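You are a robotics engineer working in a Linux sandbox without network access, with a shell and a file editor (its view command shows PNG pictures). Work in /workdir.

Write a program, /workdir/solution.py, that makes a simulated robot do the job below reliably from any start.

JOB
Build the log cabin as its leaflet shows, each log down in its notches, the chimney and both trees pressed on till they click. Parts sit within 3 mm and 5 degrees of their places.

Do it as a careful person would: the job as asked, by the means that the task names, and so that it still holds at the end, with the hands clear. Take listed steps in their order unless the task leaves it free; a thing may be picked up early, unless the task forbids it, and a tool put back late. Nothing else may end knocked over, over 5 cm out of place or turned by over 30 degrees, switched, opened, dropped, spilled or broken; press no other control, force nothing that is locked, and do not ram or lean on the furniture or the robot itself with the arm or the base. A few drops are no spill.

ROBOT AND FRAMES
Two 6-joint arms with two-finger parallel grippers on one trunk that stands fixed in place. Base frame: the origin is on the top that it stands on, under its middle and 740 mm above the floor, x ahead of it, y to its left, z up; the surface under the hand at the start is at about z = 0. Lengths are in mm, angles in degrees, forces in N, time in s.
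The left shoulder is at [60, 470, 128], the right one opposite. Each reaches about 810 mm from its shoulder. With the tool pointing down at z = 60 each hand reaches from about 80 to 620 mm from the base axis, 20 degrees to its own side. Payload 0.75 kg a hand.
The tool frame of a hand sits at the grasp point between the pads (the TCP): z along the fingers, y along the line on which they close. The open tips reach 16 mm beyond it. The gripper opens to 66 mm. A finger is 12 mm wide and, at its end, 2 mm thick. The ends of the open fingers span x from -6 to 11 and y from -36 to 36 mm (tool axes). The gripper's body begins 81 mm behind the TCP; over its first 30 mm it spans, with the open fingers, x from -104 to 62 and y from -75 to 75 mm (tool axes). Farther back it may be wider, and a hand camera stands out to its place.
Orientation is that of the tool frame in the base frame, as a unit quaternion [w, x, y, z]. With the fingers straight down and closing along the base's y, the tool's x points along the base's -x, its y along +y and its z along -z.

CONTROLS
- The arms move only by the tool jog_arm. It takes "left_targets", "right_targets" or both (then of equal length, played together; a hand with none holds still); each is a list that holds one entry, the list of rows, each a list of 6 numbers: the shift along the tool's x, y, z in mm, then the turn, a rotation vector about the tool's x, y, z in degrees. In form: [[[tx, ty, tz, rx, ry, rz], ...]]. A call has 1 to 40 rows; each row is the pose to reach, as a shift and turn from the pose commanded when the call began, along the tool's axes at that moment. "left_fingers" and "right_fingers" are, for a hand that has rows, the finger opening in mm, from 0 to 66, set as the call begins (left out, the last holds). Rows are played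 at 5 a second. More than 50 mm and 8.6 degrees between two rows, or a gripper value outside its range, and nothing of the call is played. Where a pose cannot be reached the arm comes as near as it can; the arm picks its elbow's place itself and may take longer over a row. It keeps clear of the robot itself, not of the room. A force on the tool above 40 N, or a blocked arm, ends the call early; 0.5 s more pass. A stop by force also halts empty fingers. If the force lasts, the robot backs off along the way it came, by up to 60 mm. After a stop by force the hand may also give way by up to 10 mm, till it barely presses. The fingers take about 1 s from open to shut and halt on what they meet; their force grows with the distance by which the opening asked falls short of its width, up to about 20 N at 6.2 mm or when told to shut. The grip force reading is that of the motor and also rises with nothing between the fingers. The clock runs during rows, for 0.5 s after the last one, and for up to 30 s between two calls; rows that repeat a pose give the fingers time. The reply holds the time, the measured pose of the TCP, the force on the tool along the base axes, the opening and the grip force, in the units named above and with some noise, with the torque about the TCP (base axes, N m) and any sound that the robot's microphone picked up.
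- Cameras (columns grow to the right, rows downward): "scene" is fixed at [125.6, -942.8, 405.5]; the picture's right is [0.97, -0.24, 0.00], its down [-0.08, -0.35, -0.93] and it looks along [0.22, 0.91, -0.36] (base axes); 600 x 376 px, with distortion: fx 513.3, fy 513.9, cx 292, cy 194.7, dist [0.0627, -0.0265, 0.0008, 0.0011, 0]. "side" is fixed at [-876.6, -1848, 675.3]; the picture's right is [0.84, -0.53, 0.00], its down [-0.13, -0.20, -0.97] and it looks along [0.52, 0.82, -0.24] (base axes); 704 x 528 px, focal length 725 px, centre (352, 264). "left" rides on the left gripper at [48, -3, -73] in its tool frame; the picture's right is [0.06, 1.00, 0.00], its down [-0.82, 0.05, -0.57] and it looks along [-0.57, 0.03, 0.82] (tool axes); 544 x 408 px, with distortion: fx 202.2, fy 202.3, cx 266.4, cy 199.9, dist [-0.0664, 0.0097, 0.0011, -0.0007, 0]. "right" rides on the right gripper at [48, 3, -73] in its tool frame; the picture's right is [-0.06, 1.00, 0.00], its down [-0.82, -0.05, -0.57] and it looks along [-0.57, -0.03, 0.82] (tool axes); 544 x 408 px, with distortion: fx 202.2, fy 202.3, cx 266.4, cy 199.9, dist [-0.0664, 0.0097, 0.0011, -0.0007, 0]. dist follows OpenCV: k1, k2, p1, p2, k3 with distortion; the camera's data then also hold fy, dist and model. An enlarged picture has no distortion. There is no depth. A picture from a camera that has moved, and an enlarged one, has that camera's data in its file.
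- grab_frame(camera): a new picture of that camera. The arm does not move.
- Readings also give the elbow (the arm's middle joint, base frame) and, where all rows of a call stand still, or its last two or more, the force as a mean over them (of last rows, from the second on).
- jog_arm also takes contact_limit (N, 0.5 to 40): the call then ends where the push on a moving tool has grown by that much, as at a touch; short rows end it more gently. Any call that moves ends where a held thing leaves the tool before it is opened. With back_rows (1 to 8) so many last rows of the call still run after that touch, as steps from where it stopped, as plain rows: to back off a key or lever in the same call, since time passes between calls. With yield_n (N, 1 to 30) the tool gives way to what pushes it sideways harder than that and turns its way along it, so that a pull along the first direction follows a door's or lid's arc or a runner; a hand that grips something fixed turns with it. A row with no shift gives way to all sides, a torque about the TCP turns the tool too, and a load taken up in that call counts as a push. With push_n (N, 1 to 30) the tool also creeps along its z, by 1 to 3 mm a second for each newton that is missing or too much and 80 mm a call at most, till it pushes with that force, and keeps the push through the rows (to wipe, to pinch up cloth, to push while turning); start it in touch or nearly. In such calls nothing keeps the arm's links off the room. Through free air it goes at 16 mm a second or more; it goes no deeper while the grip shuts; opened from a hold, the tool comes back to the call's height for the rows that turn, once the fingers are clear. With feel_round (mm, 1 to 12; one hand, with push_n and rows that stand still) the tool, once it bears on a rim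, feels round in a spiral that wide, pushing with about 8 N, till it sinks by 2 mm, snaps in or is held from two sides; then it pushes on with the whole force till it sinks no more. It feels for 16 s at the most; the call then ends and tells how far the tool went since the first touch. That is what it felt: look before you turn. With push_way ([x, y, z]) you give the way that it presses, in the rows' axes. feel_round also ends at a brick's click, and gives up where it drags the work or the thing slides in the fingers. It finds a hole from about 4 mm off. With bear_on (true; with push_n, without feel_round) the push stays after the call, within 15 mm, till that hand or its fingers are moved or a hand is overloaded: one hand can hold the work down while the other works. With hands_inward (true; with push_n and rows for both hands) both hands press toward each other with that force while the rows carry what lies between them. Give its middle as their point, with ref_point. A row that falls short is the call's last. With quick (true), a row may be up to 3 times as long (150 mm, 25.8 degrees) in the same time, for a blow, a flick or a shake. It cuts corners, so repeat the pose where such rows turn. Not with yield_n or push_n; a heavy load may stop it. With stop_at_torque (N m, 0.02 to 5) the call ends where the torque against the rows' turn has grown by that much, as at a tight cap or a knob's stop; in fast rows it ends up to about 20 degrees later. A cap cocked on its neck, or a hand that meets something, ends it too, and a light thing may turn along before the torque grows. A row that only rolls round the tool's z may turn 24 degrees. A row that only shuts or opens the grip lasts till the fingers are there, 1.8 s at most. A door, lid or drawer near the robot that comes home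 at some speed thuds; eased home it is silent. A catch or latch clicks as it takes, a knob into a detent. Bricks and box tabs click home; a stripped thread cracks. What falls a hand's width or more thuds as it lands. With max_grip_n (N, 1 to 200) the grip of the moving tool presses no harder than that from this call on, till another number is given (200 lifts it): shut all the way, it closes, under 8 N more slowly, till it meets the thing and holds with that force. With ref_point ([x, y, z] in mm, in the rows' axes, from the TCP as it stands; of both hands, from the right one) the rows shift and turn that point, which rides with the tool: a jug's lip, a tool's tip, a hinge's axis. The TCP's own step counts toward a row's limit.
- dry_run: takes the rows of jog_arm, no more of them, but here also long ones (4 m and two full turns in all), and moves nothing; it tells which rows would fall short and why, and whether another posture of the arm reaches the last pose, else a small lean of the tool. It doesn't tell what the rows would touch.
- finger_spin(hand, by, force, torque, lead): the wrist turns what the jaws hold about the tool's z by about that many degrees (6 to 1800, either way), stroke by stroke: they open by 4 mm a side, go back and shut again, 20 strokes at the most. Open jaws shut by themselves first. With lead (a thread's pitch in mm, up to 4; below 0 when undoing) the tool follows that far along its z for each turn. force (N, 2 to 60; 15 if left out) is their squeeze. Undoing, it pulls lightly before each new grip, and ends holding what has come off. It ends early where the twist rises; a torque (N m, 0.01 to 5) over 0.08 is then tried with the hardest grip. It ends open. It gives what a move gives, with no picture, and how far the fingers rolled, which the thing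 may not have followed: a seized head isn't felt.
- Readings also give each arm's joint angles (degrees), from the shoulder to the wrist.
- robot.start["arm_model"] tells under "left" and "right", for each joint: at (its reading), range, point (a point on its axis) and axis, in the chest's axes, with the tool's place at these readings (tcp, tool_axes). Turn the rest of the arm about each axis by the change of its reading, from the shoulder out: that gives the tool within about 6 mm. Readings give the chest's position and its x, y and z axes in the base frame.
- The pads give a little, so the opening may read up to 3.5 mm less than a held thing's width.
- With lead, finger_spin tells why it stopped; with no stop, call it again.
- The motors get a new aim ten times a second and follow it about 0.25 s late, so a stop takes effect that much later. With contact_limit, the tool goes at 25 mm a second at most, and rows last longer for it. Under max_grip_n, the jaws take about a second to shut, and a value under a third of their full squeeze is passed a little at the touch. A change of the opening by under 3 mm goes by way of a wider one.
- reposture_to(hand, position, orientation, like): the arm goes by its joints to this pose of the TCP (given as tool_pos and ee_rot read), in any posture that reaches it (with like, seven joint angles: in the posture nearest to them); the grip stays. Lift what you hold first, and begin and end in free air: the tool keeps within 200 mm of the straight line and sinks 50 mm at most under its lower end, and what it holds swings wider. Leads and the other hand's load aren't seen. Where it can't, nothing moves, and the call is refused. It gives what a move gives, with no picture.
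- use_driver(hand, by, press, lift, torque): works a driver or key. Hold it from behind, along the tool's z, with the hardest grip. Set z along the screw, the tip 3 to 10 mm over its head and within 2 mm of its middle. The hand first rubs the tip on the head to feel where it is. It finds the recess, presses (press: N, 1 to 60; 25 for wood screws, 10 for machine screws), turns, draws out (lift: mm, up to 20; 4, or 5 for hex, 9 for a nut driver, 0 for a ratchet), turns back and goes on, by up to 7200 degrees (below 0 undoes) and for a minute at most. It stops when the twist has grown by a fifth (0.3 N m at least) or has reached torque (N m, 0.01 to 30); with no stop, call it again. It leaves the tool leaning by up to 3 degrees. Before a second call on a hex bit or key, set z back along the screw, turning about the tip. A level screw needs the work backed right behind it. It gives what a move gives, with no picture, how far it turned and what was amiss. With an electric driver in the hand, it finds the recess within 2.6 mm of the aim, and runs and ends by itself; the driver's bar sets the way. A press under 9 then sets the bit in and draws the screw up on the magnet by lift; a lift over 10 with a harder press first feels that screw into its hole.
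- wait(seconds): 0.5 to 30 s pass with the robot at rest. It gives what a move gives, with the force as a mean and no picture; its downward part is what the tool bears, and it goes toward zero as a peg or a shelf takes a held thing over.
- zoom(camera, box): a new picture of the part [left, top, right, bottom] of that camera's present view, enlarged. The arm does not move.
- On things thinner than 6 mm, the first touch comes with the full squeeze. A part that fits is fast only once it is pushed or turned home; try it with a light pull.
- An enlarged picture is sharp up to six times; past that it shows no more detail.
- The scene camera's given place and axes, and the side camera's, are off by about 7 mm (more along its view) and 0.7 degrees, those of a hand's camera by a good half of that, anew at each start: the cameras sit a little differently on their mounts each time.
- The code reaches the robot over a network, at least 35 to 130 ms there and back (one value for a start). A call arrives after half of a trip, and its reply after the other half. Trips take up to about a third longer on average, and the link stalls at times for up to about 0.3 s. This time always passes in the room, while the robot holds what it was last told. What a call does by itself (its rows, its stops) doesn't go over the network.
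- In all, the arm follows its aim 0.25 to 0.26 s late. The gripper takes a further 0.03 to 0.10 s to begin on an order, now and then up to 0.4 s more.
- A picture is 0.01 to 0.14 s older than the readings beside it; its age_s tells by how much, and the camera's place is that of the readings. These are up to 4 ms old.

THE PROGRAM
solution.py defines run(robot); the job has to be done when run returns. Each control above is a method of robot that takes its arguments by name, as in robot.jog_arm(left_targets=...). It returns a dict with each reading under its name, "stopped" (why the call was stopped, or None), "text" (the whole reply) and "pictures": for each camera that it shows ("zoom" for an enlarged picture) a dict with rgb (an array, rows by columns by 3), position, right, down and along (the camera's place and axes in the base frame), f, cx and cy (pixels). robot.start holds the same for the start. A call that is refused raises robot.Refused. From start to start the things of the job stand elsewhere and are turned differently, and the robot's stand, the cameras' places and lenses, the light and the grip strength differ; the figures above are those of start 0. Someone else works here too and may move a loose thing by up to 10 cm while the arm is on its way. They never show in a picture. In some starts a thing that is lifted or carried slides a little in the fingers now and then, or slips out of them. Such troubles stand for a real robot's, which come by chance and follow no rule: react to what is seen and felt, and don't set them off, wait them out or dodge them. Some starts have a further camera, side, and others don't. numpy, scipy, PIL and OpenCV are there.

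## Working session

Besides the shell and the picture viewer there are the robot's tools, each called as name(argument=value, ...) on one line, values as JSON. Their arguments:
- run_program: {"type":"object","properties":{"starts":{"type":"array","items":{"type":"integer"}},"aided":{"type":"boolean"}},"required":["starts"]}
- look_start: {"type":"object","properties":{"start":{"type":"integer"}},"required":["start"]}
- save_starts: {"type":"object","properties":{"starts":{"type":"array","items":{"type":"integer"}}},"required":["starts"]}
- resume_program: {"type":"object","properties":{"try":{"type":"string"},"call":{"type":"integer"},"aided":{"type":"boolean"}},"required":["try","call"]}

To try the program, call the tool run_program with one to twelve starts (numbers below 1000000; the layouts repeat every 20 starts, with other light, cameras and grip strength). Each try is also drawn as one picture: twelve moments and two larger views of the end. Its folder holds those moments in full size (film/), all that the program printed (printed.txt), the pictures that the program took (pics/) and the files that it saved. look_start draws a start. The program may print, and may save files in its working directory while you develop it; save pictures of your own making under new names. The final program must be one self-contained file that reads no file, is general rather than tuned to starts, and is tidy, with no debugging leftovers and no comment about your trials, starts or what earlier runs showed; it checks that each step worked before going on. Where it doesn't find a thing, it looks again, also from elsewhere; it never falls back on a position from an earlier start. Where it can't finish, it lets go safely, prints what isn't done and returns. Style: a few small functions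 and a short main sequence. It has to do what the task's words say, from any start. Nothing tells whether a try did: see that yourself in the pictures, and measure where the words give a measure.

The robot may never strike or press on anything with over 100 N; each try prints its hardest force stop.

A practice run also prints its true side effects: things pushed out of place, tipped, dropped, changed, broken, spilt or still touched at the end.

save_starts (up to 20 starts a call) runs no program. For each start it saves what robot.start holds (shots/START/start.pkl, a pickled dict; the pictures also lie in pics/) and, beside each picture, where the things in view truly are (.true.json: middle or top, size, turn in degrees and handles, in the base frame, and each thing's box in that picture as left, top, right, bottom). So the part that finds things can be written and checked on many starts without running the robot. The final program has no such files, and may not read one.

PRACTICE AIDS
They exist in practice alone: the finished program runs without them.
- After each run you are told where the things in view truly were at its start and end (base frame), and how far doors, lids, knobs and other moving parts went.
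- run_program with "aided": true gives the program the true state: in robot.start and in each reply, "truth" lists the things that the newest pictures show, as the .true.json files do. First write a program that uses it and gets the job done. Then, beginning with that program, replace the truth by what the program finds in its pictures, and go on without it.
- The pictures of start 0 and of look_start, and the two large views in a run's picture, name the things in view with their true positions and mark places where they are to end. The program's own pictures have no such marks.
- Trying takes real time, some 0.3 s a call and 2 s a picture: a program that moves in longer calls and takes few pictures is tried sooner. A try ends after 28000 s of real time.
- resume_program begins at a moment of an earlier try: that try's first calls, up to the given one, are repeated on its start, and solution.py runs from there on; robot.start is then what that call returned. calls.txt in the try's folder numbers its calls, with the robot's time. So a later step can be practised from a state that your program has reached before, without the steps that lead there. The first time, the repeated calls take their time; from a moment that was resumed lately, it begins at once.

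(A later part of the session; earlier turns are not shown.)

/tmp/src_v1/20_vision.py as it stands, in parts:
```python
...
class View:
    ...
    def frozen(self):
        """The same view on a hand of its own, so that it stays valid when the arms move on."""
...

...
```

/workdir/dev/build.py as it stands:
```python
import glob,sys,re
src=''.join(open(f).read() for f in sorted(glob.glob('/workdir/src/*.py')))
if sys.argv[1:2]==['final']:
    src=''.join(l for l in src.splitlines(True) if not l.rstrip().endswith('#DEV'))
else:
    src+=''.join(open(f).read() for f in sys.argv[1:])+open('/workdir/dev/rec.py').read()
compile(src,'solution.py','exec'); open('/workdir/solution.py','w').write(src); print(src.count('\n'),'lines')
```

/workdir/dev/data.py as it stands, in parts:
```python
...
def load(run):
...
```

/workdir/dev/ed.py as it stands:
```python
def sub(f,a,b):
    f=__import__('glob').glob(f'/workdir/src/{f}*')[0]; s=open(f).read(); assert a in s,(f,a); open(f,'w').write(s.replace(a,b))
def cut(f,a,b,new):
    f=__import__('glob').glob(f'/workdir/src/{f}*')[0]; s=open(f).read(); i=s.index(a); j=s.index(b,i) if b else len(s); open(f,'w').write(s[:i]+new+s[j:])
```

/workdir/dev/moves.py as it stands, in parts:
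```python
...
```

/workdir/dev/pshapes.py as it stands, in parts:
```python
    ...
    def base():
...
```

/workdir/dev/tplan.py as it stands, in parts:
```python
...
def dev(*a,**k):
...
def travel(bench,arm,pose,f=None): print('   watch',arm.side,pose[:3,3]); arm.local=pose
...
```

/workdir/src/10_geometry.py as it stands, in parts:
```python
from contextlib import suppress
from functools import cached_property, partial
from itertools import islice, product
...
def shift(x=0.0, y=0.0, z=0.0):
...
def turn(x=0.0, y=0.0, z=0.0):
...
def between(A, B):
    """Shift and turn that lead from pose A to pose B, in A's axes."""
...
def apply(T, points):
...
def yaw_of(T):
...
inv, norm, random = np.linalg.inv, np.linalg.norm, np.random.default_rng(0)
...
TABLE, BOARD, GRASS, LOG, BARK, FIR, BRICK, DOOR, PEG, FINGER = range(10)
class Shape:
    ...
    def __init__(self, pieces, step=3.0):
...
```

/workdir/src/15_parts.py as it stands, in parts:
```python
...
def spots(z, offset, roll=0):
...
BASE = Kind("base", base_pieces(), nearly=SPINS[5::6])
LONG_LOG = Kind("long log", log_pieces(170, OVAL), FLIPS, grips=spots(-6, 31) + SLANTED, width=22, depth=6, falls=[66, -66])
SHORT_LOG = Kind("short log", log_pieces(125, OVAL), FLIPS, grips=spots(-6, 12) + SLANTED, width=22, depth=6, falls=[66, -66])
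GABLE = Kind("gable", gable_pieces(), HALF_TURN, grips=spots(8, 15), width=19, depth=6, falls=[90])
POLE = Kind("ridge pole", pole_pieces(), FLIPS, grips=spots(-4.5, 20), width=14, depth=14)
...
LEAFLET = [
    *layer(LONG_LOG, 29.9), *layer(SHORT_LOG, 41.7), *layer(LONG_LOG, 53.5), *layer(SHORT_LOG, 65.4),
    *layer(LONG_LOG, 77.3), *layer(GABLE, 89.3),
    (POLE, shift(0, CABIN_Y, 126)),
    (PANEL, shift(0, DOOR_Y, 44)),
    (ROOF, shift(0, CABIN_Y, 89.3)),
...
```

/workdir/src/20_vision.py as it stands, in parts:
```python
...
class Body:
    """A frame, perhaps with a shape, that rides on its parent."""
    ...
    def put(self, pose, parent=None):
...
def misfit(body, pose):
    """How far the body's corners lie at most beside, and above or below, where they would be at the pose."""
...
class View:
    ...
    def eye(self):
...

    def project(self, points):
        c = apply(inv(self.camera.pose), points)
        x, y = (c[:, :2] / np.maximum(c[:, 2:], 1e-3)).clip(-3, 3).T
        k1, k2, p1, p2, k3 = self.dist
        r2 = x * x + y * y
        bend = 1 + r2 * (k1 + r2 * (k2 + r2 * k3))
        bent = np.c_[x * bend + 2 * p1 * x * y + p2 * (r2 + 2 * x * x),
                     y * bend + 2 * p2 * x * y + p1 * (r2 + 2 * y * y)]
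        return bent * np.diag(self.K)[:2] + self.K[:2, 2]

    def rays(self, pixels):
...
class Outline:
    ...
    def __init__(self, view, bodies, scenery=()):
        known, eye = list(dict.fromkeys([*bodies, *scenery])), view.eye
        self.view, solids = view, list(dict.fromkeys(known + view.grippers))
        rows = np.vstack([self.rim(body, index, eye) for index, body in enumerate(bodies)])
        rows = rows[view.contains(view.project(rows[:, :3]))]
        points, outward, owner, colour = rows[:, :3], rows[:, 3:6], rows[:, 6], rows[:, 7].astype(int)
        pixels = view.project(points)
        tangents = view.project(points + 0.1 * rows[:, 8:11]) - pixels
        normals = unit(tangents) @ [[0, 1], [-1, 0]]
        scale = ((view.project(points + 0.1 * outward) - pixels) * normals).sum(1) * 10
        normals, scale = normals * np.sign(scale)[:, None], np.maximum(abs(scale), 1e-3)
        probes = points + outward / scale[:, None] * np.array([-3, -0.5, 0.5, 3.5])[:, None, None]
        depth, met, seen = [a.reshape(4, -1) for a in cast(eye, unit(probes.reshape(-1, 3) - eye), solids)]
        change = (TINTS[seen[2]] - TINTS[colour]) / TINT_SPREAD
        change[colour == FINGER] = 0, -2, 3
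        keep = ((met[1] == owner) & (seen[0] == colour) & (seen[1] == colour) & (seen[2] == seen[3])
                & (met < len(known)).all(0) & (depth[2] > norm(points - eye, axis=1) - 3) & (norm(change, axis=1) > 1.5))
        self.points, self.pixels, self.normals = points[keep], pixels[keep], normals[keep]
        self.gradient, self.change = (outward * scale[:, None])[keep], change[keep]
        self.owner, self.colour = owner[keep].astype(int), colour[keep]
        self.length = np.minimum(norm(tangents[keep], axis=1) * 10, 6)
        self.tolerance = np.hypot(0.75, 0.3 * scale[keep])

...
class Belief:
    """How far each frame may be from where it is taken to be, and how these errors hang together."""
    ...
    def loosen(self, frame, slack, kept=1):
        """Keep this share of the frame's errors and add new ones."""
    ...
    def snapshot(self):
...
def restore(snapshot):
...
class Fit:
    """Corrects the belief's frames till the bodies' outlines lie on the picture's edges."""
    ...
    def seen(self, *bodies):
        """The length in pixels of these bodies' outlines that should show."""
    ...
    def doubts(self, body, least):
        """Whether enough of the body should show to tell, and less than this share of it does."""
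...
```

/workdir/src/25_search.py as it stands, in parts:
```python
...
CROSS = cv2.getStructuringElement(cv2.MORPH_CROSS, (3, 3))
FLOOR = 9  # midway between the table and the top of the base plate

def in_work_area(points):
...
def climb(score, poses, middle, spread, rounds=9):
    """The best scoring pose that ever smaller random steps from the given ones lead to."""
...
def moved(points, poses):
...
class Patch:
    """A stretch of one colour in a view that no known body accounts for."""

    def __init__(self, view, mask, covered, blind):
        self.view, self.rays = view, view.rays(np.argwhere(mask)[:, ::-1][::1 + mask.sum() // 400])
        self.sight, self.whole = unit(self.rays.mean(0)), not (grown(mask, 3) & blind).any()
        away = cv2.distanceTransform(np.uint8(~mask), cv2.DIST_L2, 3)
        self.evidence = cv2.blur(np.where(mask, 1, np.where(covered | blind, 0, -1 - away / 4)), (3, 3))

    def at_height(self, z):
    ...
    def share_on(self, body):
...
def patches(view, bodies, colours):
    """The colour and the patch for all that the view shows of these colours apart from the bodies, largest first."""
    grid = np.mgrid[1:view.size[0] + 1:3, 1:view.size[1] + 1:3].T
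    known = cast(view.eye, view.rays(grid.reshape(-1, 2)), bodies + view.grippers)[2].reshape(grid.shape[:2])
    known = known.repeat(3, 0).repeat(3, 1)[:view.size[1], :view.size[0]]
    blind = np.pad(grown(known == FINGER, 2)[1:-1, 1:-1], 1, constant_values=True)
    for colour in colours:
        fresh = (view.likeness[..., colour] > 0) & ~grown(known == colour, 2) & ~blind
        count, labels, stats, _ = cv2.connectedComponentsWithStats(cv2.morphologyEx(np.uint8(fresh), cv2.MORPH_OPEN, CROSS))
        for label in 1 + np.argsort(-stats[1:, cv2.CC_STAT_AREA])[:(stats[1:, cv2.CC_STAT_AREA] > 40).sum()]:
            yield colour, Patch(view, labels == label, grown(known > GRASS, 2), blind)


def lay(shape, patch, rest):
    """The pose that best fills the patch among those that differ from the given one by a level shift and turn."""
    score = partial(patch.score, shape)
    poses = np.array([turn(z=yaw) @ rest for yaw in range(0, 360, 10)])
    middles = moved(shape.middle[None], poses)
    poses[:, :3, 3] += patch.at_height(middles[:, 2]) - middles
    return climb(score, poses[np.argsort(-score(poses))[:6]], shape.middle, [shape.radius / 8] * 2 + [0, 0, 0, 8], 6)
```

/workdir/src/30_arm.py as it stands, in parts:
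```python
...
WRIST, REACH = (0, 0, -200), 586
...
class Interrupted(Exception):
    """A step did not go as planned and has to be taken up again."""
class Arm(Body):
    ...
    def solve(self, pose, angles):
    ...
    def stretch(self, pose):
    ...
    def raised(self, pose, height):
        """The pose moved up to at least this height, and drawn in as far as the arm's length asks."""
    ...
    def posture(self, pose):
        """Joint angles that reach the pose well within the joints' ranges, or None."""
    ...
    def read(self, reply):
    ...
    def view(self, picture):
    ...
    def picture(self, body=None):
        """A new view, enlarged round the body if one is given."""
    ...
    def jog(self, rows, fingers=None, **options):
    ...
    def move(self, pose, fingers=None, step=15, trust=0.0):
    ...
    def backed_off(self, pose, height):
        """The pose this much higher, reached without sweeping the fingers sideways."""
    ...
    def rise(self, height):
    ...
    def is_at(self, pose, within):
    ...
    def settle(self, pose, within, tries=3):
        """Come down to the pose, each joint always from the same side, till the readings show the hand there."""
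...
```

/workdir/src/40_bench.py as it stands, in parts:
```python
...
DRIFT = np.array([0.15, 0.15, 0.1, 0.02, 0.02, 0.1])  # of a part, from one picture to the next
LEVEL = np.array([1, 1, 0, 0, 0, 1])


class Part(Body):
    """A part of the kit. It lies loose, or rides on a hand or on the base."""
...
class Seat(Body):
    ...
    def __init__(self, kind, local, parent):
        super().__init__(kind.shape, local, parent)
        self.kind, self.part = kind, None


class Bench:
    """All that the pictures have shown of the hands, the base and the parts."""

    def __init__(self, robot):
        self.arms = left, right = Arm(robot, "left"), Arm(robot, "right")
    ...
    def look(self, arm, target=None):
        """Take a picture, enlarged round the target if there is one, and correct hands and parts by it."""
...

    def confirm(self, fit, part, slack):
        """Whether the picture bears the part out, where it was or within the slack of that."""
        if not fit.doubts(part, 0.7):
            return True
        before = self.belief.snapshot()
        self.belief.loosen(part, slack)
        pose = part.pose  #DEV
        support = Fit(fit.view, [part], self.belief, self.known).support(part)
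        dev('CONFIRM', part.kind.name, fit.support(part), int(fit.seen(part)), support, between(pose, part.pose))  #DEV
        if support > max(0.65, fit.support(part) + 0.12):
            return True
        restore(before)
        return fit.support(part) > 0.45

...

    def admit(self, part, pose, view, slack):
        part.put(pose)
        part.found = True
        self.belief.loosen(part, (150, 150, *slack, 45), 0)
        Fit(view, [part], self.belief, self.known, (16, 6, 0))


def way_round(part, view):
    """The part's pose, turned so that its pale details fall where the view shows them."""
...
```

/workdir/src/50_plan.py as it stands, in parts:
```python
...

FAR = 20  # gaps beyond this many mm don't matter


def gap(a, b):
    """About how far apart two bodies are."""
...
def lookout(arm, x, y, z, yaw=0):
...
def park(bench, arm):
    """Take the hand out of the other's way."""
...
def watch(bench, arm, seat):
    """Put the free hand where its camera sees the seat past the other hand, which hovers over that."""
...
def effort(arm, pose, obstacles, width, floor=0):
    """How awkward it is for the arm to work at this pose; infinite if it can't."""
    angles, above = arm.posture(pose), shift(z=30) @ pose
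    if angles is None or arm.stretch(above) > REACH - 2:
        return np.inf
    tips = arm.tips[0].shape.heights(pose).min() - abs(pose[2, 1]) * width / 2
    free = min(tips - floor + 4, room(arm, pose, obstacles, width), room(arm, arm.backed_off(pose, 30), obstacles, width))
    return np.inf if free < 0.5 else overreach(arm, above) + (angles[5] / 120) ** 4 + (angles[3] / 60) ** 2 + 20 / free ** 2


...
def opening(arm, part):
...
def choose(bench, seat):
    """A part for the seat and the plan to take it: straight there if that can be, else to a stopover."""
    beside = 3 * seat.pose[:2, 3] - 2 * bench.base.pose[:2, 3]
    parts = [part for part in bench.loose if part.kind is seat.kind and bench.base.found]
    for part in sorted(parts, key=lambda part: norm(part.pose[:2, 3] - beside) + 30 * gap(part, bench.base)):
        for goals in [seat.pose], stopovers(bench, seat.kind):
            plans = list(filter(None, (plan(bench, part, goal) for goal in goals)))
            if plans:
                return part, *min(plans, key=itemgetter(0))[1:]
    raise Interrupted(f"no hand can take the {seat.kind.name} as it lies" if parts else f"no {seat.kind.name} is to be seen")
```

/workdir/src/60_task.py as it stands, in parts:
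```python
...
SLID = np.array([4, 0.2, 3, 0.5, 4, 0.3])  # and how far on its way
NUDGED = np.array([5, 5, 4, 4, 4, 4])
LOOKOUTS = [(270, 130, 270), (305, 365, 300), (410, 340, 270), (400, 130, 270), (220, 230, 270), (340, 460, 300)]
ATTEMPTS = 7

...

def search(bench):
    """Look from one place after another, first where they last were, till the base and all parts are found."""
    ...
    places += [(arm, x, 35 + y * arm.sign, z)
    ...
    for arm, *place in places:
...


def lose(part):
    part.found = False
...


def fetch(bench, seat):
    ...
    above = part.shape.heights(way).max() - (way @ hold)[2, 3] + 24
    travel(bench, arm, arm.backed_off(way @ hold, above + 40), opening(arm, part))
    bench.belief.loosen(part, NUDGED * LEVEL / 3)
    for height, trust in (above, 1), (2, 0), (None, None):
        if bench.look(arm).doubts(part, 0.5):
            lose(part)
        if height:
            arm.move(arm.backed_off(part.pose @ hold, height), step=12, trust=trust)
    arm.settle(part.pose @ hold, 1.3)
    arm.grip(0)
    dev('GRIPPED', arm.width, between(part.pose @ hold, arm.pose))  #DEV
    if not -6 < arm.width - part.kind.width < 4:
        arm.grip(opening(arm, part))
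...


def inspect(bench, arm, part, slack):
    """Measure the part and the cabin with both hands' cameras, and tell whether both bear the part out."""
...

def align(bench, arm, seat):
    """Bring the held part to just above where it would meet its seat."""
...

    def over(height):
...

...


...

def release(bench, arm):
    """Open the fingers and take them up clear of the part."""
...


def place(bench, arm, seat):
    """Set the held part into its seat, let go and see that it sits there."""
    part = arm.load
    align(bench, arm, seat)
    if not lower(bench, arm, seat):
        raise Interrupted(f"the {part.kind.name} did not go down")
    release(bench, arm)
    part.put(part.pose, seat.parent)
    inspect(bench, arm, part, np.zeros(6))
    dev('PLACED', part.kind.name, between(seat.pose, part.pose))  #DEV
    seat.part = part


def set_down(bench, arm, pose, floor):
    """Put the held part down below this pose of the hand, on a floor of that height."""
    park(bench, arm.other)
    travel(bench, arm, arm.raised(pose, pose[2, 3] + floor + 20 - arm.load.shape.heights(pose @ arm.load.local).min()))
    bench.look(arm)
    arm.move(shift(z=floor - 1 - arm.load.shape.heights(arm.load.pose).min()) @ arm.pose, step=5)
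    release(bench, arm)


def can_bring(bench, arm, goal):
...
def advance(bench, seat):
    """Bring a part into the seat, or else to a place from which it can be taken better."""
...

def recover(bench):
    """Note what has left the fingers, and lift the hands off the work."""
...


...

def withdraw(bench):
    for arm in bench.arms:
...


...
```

```bash
cd /workdir; export OMP_NUM_THREADS=1; cat > /tmp/e.py <<'E'
exec(open('/workdir/dev/ed.py').read())
sub('15','grips=spots(8, 15), width=19','grips=spots(8, 15), width=21')
sub('20','''        change[colour == FINGER] = 0, -2, 3
''','''        change[colour == FINGER] = 0, -2, 3
        change[(colour == BARK) & (seen[2] == TABLE)] = -1.8, -1.3, 2.7
        change[(colour == LOG) & (seen[2] == TABLE)] = -3.5, 3.7, 0.8
''')
sub('20','''    def project(self, points):''','''    def frozen(self):
        """The view, no longer following the hand that took it."""
        self.camera, *self.grippers = [Body(body.shape, body.pose) for body in [self.camera, *self.grippers]]
        return self

    def project(self, points):''')
cut('25','def lay(','','''def lay(shape, sightings, rest):
    """The pose that best fills the patches. With only one, it is the rest pose shifted and turned on the level."""
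    def score(poses):
        return np.mean([patch.score(shape, poses) for patch in sightings], axis=0)

    poses, free = np.array([turn(z=yaw) @ rest for yaw in range(0, 360, 10)]), len(sightings) > 1
    middles = moved(shape.middle[None], poses)
    poses[:, :3, 3] += (crossing(sightings) if free else sightings[0].at_height(middles[:, 2])) - middles
    spread = np.repeat([shape.radius / 8, 8], 3) * (1 if free else LEVEL)
    return climb(score, poses[np.argsort(-score(poses))[:6]], shape.middle, spread, 14 if free else 6)


def crossing(sightings):
    """The point nearest to the lines of sight through the patches' middles."""
    across = [np.eye(3) - np.outer(patch.sight, patch.sight) for patch in sightings]
    return np.linalg.solve(sum(across), sum(A @ patch.view.eye for A, patch in zip(across, sightings)))
''')
sub('25','''FLOOR = 9''','''LEVEL = np.array([1, 1, 0, 0, 0, 1])  # the shifts and turns that keep a thing flat on the table
FLOOR = 9''')
sub('40','''LEVEL = np.array([1, 1, 0, 0, 0, 1])
''','')
sub('10','cached_property, partial','cached_property')
E
python3 /tmp/e.py; python3 dev/moves.py 013_start0 | tail -22; grep -E 'STOP|INTERR' runs/013_start0/dev.txt | cut -c1-150 | head
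```

```text
   24 long log [380 308  44 -86   0]
   25 long log [415 238  20 -85  66]
   41 long log [414 238  20 -85  63]
   42 long log [414 238  44 -85  63]
   43 long log [382  38  50 -97  63]
   46 long log [388  30  39 -96  56]
   49 long log [384  32  36 -96  46]
   50 long log [386  31  36 -96  42]
   54 long log [386  33  36 -96  38]
   58 long log [384  33  36 -96  35]
   61 long log [387  34  36 -96  32]
   66 long log [387  31  36 -96  31]
   69 long log [385  33  57 -96  32]
   70 long log [384  35  50 -97  32]
   73 long log [386  35  41 -97  31]
   80 long log [385  40  36 -96  30]
   81 long log [386  41  40 -97  30]
   85 long log [386  36  37 -97  29]
   96 long log [385  38  64 -95  27]
   97 long log [385  40  61 -96  28]
   100 long log [386  40  41 -96  27]
   112 long log [386  38  34 -96  27]
  25   44 STOP stopped in row 11 (left hand): the held thing left the tool; the commanded pose is now the measured one
  25   44 INTERRUPTED stopped in row 11 (left hand): the held thing left the tool; the commanded pose is now the measured one
  68  106 INTERRUPTED the long log did not go down
  95  136 INTERRUPTED the long log did not go down
 114  156 INTERRUPTED the long log did not go down
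```

```bash
cd /workdir; export OMP_NUM_THREADS=1; cat > /tmp/e.py <<'E'
exec(open('/workdir/dev/ed.py').read())
sub('25','''    def __init__(self, view, mask, covered, blind):
        self.view, self.rays = view, view.rays(np.argwhere(mask)[:, ::-1][::1 + mask.sum() // 400])
''','''    def __init__(self, view, colour, mask, covered, blind):
        self.view, self.colour = view, colour
        self.rays = view.rays(np.argwhere(mask)[:, ::-1][::1 + mask.sum() // 400])
''')
sub('25','yield colour, Patch(view, labels','yield Patch(view, colour, labels')
sub('25','"""The colour and the patch for all that the view shows','"""All that the view shows')
cut('40','    def confirm(','    def admit(','''    def confirm(self, fit, part, slack, least=0.7):
        """Whether the picture bears the part out: where it was, within the slack of that, or shifted lengthwise."""
        if not fit.doubts(part, least):
            return True
        before, trials = self.belief.snapshot(), []
        for share in (0, 0.25, -0.25, 0.5, -0.5):
            part.local = part.local @ shift(share * part.shape.radius)
            self.belief.loosen(part, slack)
            trial = Fit(fit.view, [part], self.belief, self.known)
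            trials.append((trial.seen(part) * (trial.support(part) - 0.5 - abs(share) / 8), trial, self.belief.snapshot()))
            restore(before)
        _, best, after = max(trials, key=itemgetter(0))
        pose = part.pose  #DEV
        better = best.support(part) > max(0.65, fit.support(part) + 0.12) and best.seen(part) > 0.8 * fit.seen(part)
        if better:
            restore(after)
        if better or least < 0.8: dev('CONFIRM', part.kind.name, fit.support(part), int(fit.seen(part)), best.support(part), better and between(pose, part.pose))  #DEV
        return better or fit.support(part) > 0.45

    def survey(self, arm):
        """Take a picture, forget the loose parts that it belies and give the patches that may be missing ones."""
        fit = self.look(arm)
        for part in self.loose + [self.base] * self.base.found:
            part.found = not fit.doubts(part, 0.5)
            if not part.found: dev('BELIED', part.kind.name, part.pose[:3, 3])  #DEV
        if not self.base.found:
            self.find_base(fit.view)
        colours = {part.shape.colour for part in self.missing if self.base.found}
        return [patch for patch in patches(fit.view.frozen(), self.known, colours)
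                if patch.whole and in_work_area(patch.at_height(20))]

    def guesses(self, sightings, rests):
        """The parts, each in so many of the ways it can lie, that would roughly fill the patches."""
        patch = sightings[0]
        kinds = dict.fromkeys(kind for kind, _ in LEAFLET if kind.shape.colour == patch.colour)
        parts = [Part(kind, lay(kind.shape, sightings, shift(z=FLOOR) @ rest)) for kind in kinds for rest in kind.rests[:rests]]
        return [part for part in parts if patch.score(part.shape, part.pose[None]) > -0.1 and patch.share_on(part) > 0.5]

    def judge(self, guesses, views, patch, slack):
        """Fit each guess to the views and give the one that best explains these and the patch."""
        for guess in guesses:
            for _ in views:
                belief = Belief({guess: slack})
                support = [Fit(view, [guess], belief, self.known).support(guess) for view in views]
            guess.quality = np.mean(support) * min(patch.share_on(guess) + 0.05, 1)
            dev('  guess', guess.kind.name, guess.quality, np.array(support), patch.score(guess.shape, guess.pose[None])[0], guess.pose[:3, 3], yaw_of(guess.pose), guess.pose[2, :3])  #DEV
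        return max(guesses, key=attrgetter("quality"))

    def find_base(self, view):
        for patch in islice(patches(view, self.known, [GRASS]), 1):
            pose = lay(BASE.shape, [patch], BASE.rests[0])
            best = self.judge([Part(BASE, pose @ way) for way in BASE.nearly], [view], patch, (10, 10, 10, 3, 3, 5))
            if best.quality > 0.75:
                self.admit(self.base, shift(*best.pose[:2, 3]) @ turn(z=yaw_of(best.pose)), view, (0, 0, 0))

    def recognise(self, guesses, views, patch):
        """Take note of the best guess if it is good enough. With one view it is taken to stand as the kit is laid out."""
        laid_out = len(views) == 1
        best = self.judge(guesses, views, patch, (6, 6, 8, 2, 2, 3) if laid_out else (4, 4, 4, 8, 8, 3))
        places = [part for part in self.missing + self.loose if part.kind is best.kind]
        part = min(places, key=lambda part: part.found * part.quality, default=best)
        if best.quality > max(0.6, part.found * part.quality) and places and all(gap(best, p) > -4 for p in self.known):
            pose, part.quality = way_round(best, views[-1]), best.quality
            upright = shift(*pose[:2, 3], FLOOR) @ turn(z=yaw_of(pose)) @ part.kind.rests[0]
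            self.admit(part, upright if laid_out else pose, views[-1], (2, 0.1, 0.1) if laid_out else (3, 2, 2))
            dev('FOUND', part.kind.name, part.quality, part.pose[:3, 3], yaw_of(part.pose), part.pose[2, :3], state=(self, views[-1:], part))  #DEV

''')
sub('50','''    if angles is None or arm.stretch(above) > REACH - 2:
''','''    if angles is None or arm.stretch(above) > REACH - 2 or arm.posture(arm.backed_off(pose, HOVER)) is None:
''')
sub('50','''FAR = 20  # gaps beyond this many mm don't matter
''','''FAR = 20  # gaps beyond this many mm don't matter
HOVER = 75  # from this far above its hold the hand takes a first close look at a part
''')
cut('60','def search(','def lose(','''def examine(bench, arm, patch):
    """Look at the patch from three sides, to tell which part it is and how that has come to lie."""
    spot, sightings = Part(LONG_LOG, shift(*patch.at_height(20))), []
    for dx, dy in (-90, 0), (30, -70), (30, 70):
        for earlier in sightings:
            earlier.view.frozen()
        x, y, _ = spot.pose[:3, 3]
        travel(bench, arm, lookout(arm, x + dx, y + dy, 230), 66)
        shown = patches(bench.look(arm, spot).view, bench.known, [patch.colour])
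        sightings += islice((seen for seen in shown if norm(seen.at_height(20)[:2] - (x, y)) < 70), 1)
    guesses = bench.guesses(sightings, None) if len(sightings) == 3 else []
    if guesses:
        bench.recognise(guesses, [seen.view for seen in sightings], sightings[-1])


def identify(bench, arm, patch):
    """Find out whether the patch is a missing part. One that has been seen before may have fallen over since."""
    strayed = any(part.quality and part.shape.colour == patch.colour for part in bench.missing)
    guesses = bench.guesses([patch], None if strayed else 1)
    if guesses and strayed:
        examine(bench, arm, patch)
    elif guesses and any(not part.quality for part in bench.parts):
        bench.recognise(guesses, [arm.picture(guesses[0])], patch)


def search(bench):
    """Look from one place after another, first where they last were, till the base and all parts are found."""
    places = [(bench.arms[int(y < 0)], x, y, 280) for x, y in (part.pose[:2, 3] for part in bench.missing) if x]
    places += [(arm, x, 35 + y * arm.sign, z)
               for arm, (x, y, z) in [*product(bench.arms, LOOKOUTS[:3]), *product(bench.arms[::-1], LOOKOUTS[3:])]]
    for arm, *place in places:
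        if bench.missing and not arm.load:
            with suppress(Interrupted):
                park(bench, arm.other)
                travel(bench, arm, lookout(arm, *place), 66)
                for patch in bench.survey(arm):
                    identify(bench, arm, patch)


''')
sub('60','''    travel(bench, arm, arm.backed_off(way @ hold, above + 40), opening(arm, part))
    bench.belief.loosen(part, NUDGED * LEVEL / 3)
    for height, trust in (above, 1), (2, 0), (None, None):
        if bench.look(arm).doubts(part, 0.5):
            lose(part)
        if height:
            arm.move(arm.backed_off(part.pose @ hold, height), step=12, trust=trust)
''','''    travel(bench, arm, arm.backed_off(way @ hold, HOVER), opening(arm, part))
    bench.belief.loosen(part, NUDGED * LEVEL / 3)
    if not bench.confirm(bench.look(arm), part, NUDGED * LEVEL, 0.85):
        lose(part)
    if misfit(part, way)[0] > 10:
        raise Interrupted(f"the {part.kind.name} has been moved")
    for height, trust in (above, 1), (2, 0):
        arm.move(arm.backed_off(part.pose @ hold, height), step=12, trust=trust)
        if bench.look(arm).doubts(part, 0.5):
            lose(part)
''')
sub('60','-6 < arm.width - part.kind.width < 4','-6 < arm.width - part.kind.width < 1')
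cut('60','def align(','def release(','''def over(arm, seat, height):
    """The pose of the hand at which its part is this far above the seat."""
    return shift(z=height) @ seat.pose @ inv(arm.load.local)


def align(bench, arm, seat):
    """Bring the held part to just above where it would meet its seat, measuring and correcting in turn."""
    height = seat.kind.depth + 3
    arm.move(over(arm, seat, height + 4), trust=1)
    for within in np.linspace(0.8, 1.4, 5):
        inspect(bench, arm, arm.load, SLID / 4)
        dev('OVER', between(over(arm, seat, height) @ arm.load.local, arm.load.pose))  #DEV
        if arm.is_at(over(arm, seat, height), within):
            return
        arm.settle(over(arm, seat, height), within - 0.1)


def lower(bench, arm, seat):
    """Bring the held part straight down till it all but rests in its seat, and anew if it strays on the way."""
    part = arm.load
    for within in 1.4, 1.7, np.inf:
        align(bench, arm, seat)
        arm.move(shift(z=seat.pose[2, 3] - part.pose[2, 3] + 0.7) @ arm.pose, step=5)
        inspect(bench, arm, part, SLID / 2)
        dev('DOWN', between(seat.pose, part.pose), arm.clicked)  #DEV
        if part.kind.clicks or seat.error(part)[0] < within:
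            return
        arm.rise(part.kind.depth + 10)


def press(arm):
    """Push the held part down, harder each time, till it clicks."""
    for force in 8, 12, 16:
        if not arm.clicked:
            pose = arm.pose  #DEV
            reply = arm.jog(np.zeros((8, 6)), push_n=force, push_way=(-arm.pose[2, :3]).tolist())
            dev('PUSH', force, arm.pose[:3, 3] - pose[:3, 3], between(pose, arm.pose)[3:], reply['stopped'], reply.get(arm.side + '_mean force'))  #DEV


''')
cut('60','def place(','def set_down(','''def place(bench, arm, seat):
    """Set the held part into its seat, let go and see that it sits there."""
    part, arm.clicked = arm.load, False
    travel(bench, arm, arm.raised(over(arm, seat, part.kind.depth + 25), 0))
    watch(bench, arm.other, seat)
    inspect(bench, arm, part, SLID)
    lower(bench, arm, seat)
    if part.kind.clicks and seat.error(part)[1] < 7:
        press(arm)
    if not (arm.clicked if part.kind.clicks else seat.error(part)[1] < 3.5):
        raise Interrupted(f"the {part.kind.name} did not go down")
    release(bench, arm)
    part.put(part.pose, seat.parent)
    inspect(bench, arm, part, np.zeros(6))
    dev('PLACED', part.kind.name, between(seat.pose, part.pose))  #DEV
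    if not part.kind.clicks and (seat.error(part) > TOLERANCE).any():
        part.put(part.pose)
        raise Interrupted(f"the {part.kind.name} does not sit right")
    seat.part = part


''')
sub('60','ATTEMPTS = 7','TOLERANCE = 2.6, 3, 4.5  # mm beside and above the seat, and degrees\nATTEMPTS = 8')
sub('40','''        self.kind, self.part = kind, None
''','''        self.kind, self.part = kind, None

    def error(self, part):
        """How far the part's middle lies beside and above its place, and by how much it is turned."""
        x, y, z = apply(part.pose, self.shape.middle) - apply(self.pose, self.shape.middle)
        return np.array([np.hypot(x, y), z, norm(between(self.pose, part.pose)[4:])])
''')
sub('50','''key=lambda part: norm(part.pose[:2, 3] - beside) + 30 * gap(part, bench.base)):''','''key=lambda part: norm(part.pose[:2, 3] - beside) + 30 * min(gap(part, bench.base), gap(part, seat))):''')
cut('60','def recover(','def withdraw(','''def recover(bench, afresh):
    """Lift the hands off the work and note what has left the fingers. To begin afresh, put back what is held."""
    for arm in bench.arms:
        part = arm.load
        with suppress(Interrupted):
            if arm.pose[2, 3] < 190:
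                arm.rise(40)
        if part and arm.width < part.kind.width / 2:
            part.put(part.pose)
            part.found, arm.load = False, None
        elif part and afresh and bench.base.found:
            with suppress(Interrupted):
                set_down(bench, arm, *arm.origin)
                part.found = False


def fill(bench, seat):
    """Try till a part sits in the seat, and tell whether one does."""
    for attempt in range(ATTEMPTS):
        try:
            advance(bench, seat)
        except Interrupted as reason:
            dev('INTERRUPTED', reason)  #DEV
            recover(bench, afresh=attempt % 3 == 2)
            search(bench)
        if seat.part:
            return True
    return False


''')
E
python3 /tmp/e.py; python3 dev/build.py; cat dev/tplan.py
```

```text
1494 lines
exec(open('/workdir/dev/lib.py').read())
_dev=dev
def dev(*a,**k):
    if a[0]=='PLAN' and ('log' not in a[1] or 'all' in sys.argv): _dev(*a)
def travel(bench,arm,pose,f=None): print('   watch',arm.side,pose[:3,3]); arm.local=pose
for s in [int(x) for x in sys.argv[1:] if x.isdigit()]:
    b=true_bench(s); print('---',s,b.base.pose[:2,3],yaw_of(b.base.pose))
    b.seats[-3].parent=next(p for p in b.parts if p.kind is ROOF)
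    for a in b.arms: a.reaches=lambda pose,w,a=a: norm(pose[:2,3]-a.points[0,:2])>125+w/2
    for seat in b.seats:
        t=time.time()
        part,arm,way,hold=choose(b,seat)
        part.put(way,arm); watch(b,arm.other,seat,seat.pose@hold)
        if time.time()-t>1: print('slow',seat.kind.name,time.time()-t)
        part.put(seat.pose,b.base); seat.part=part
```

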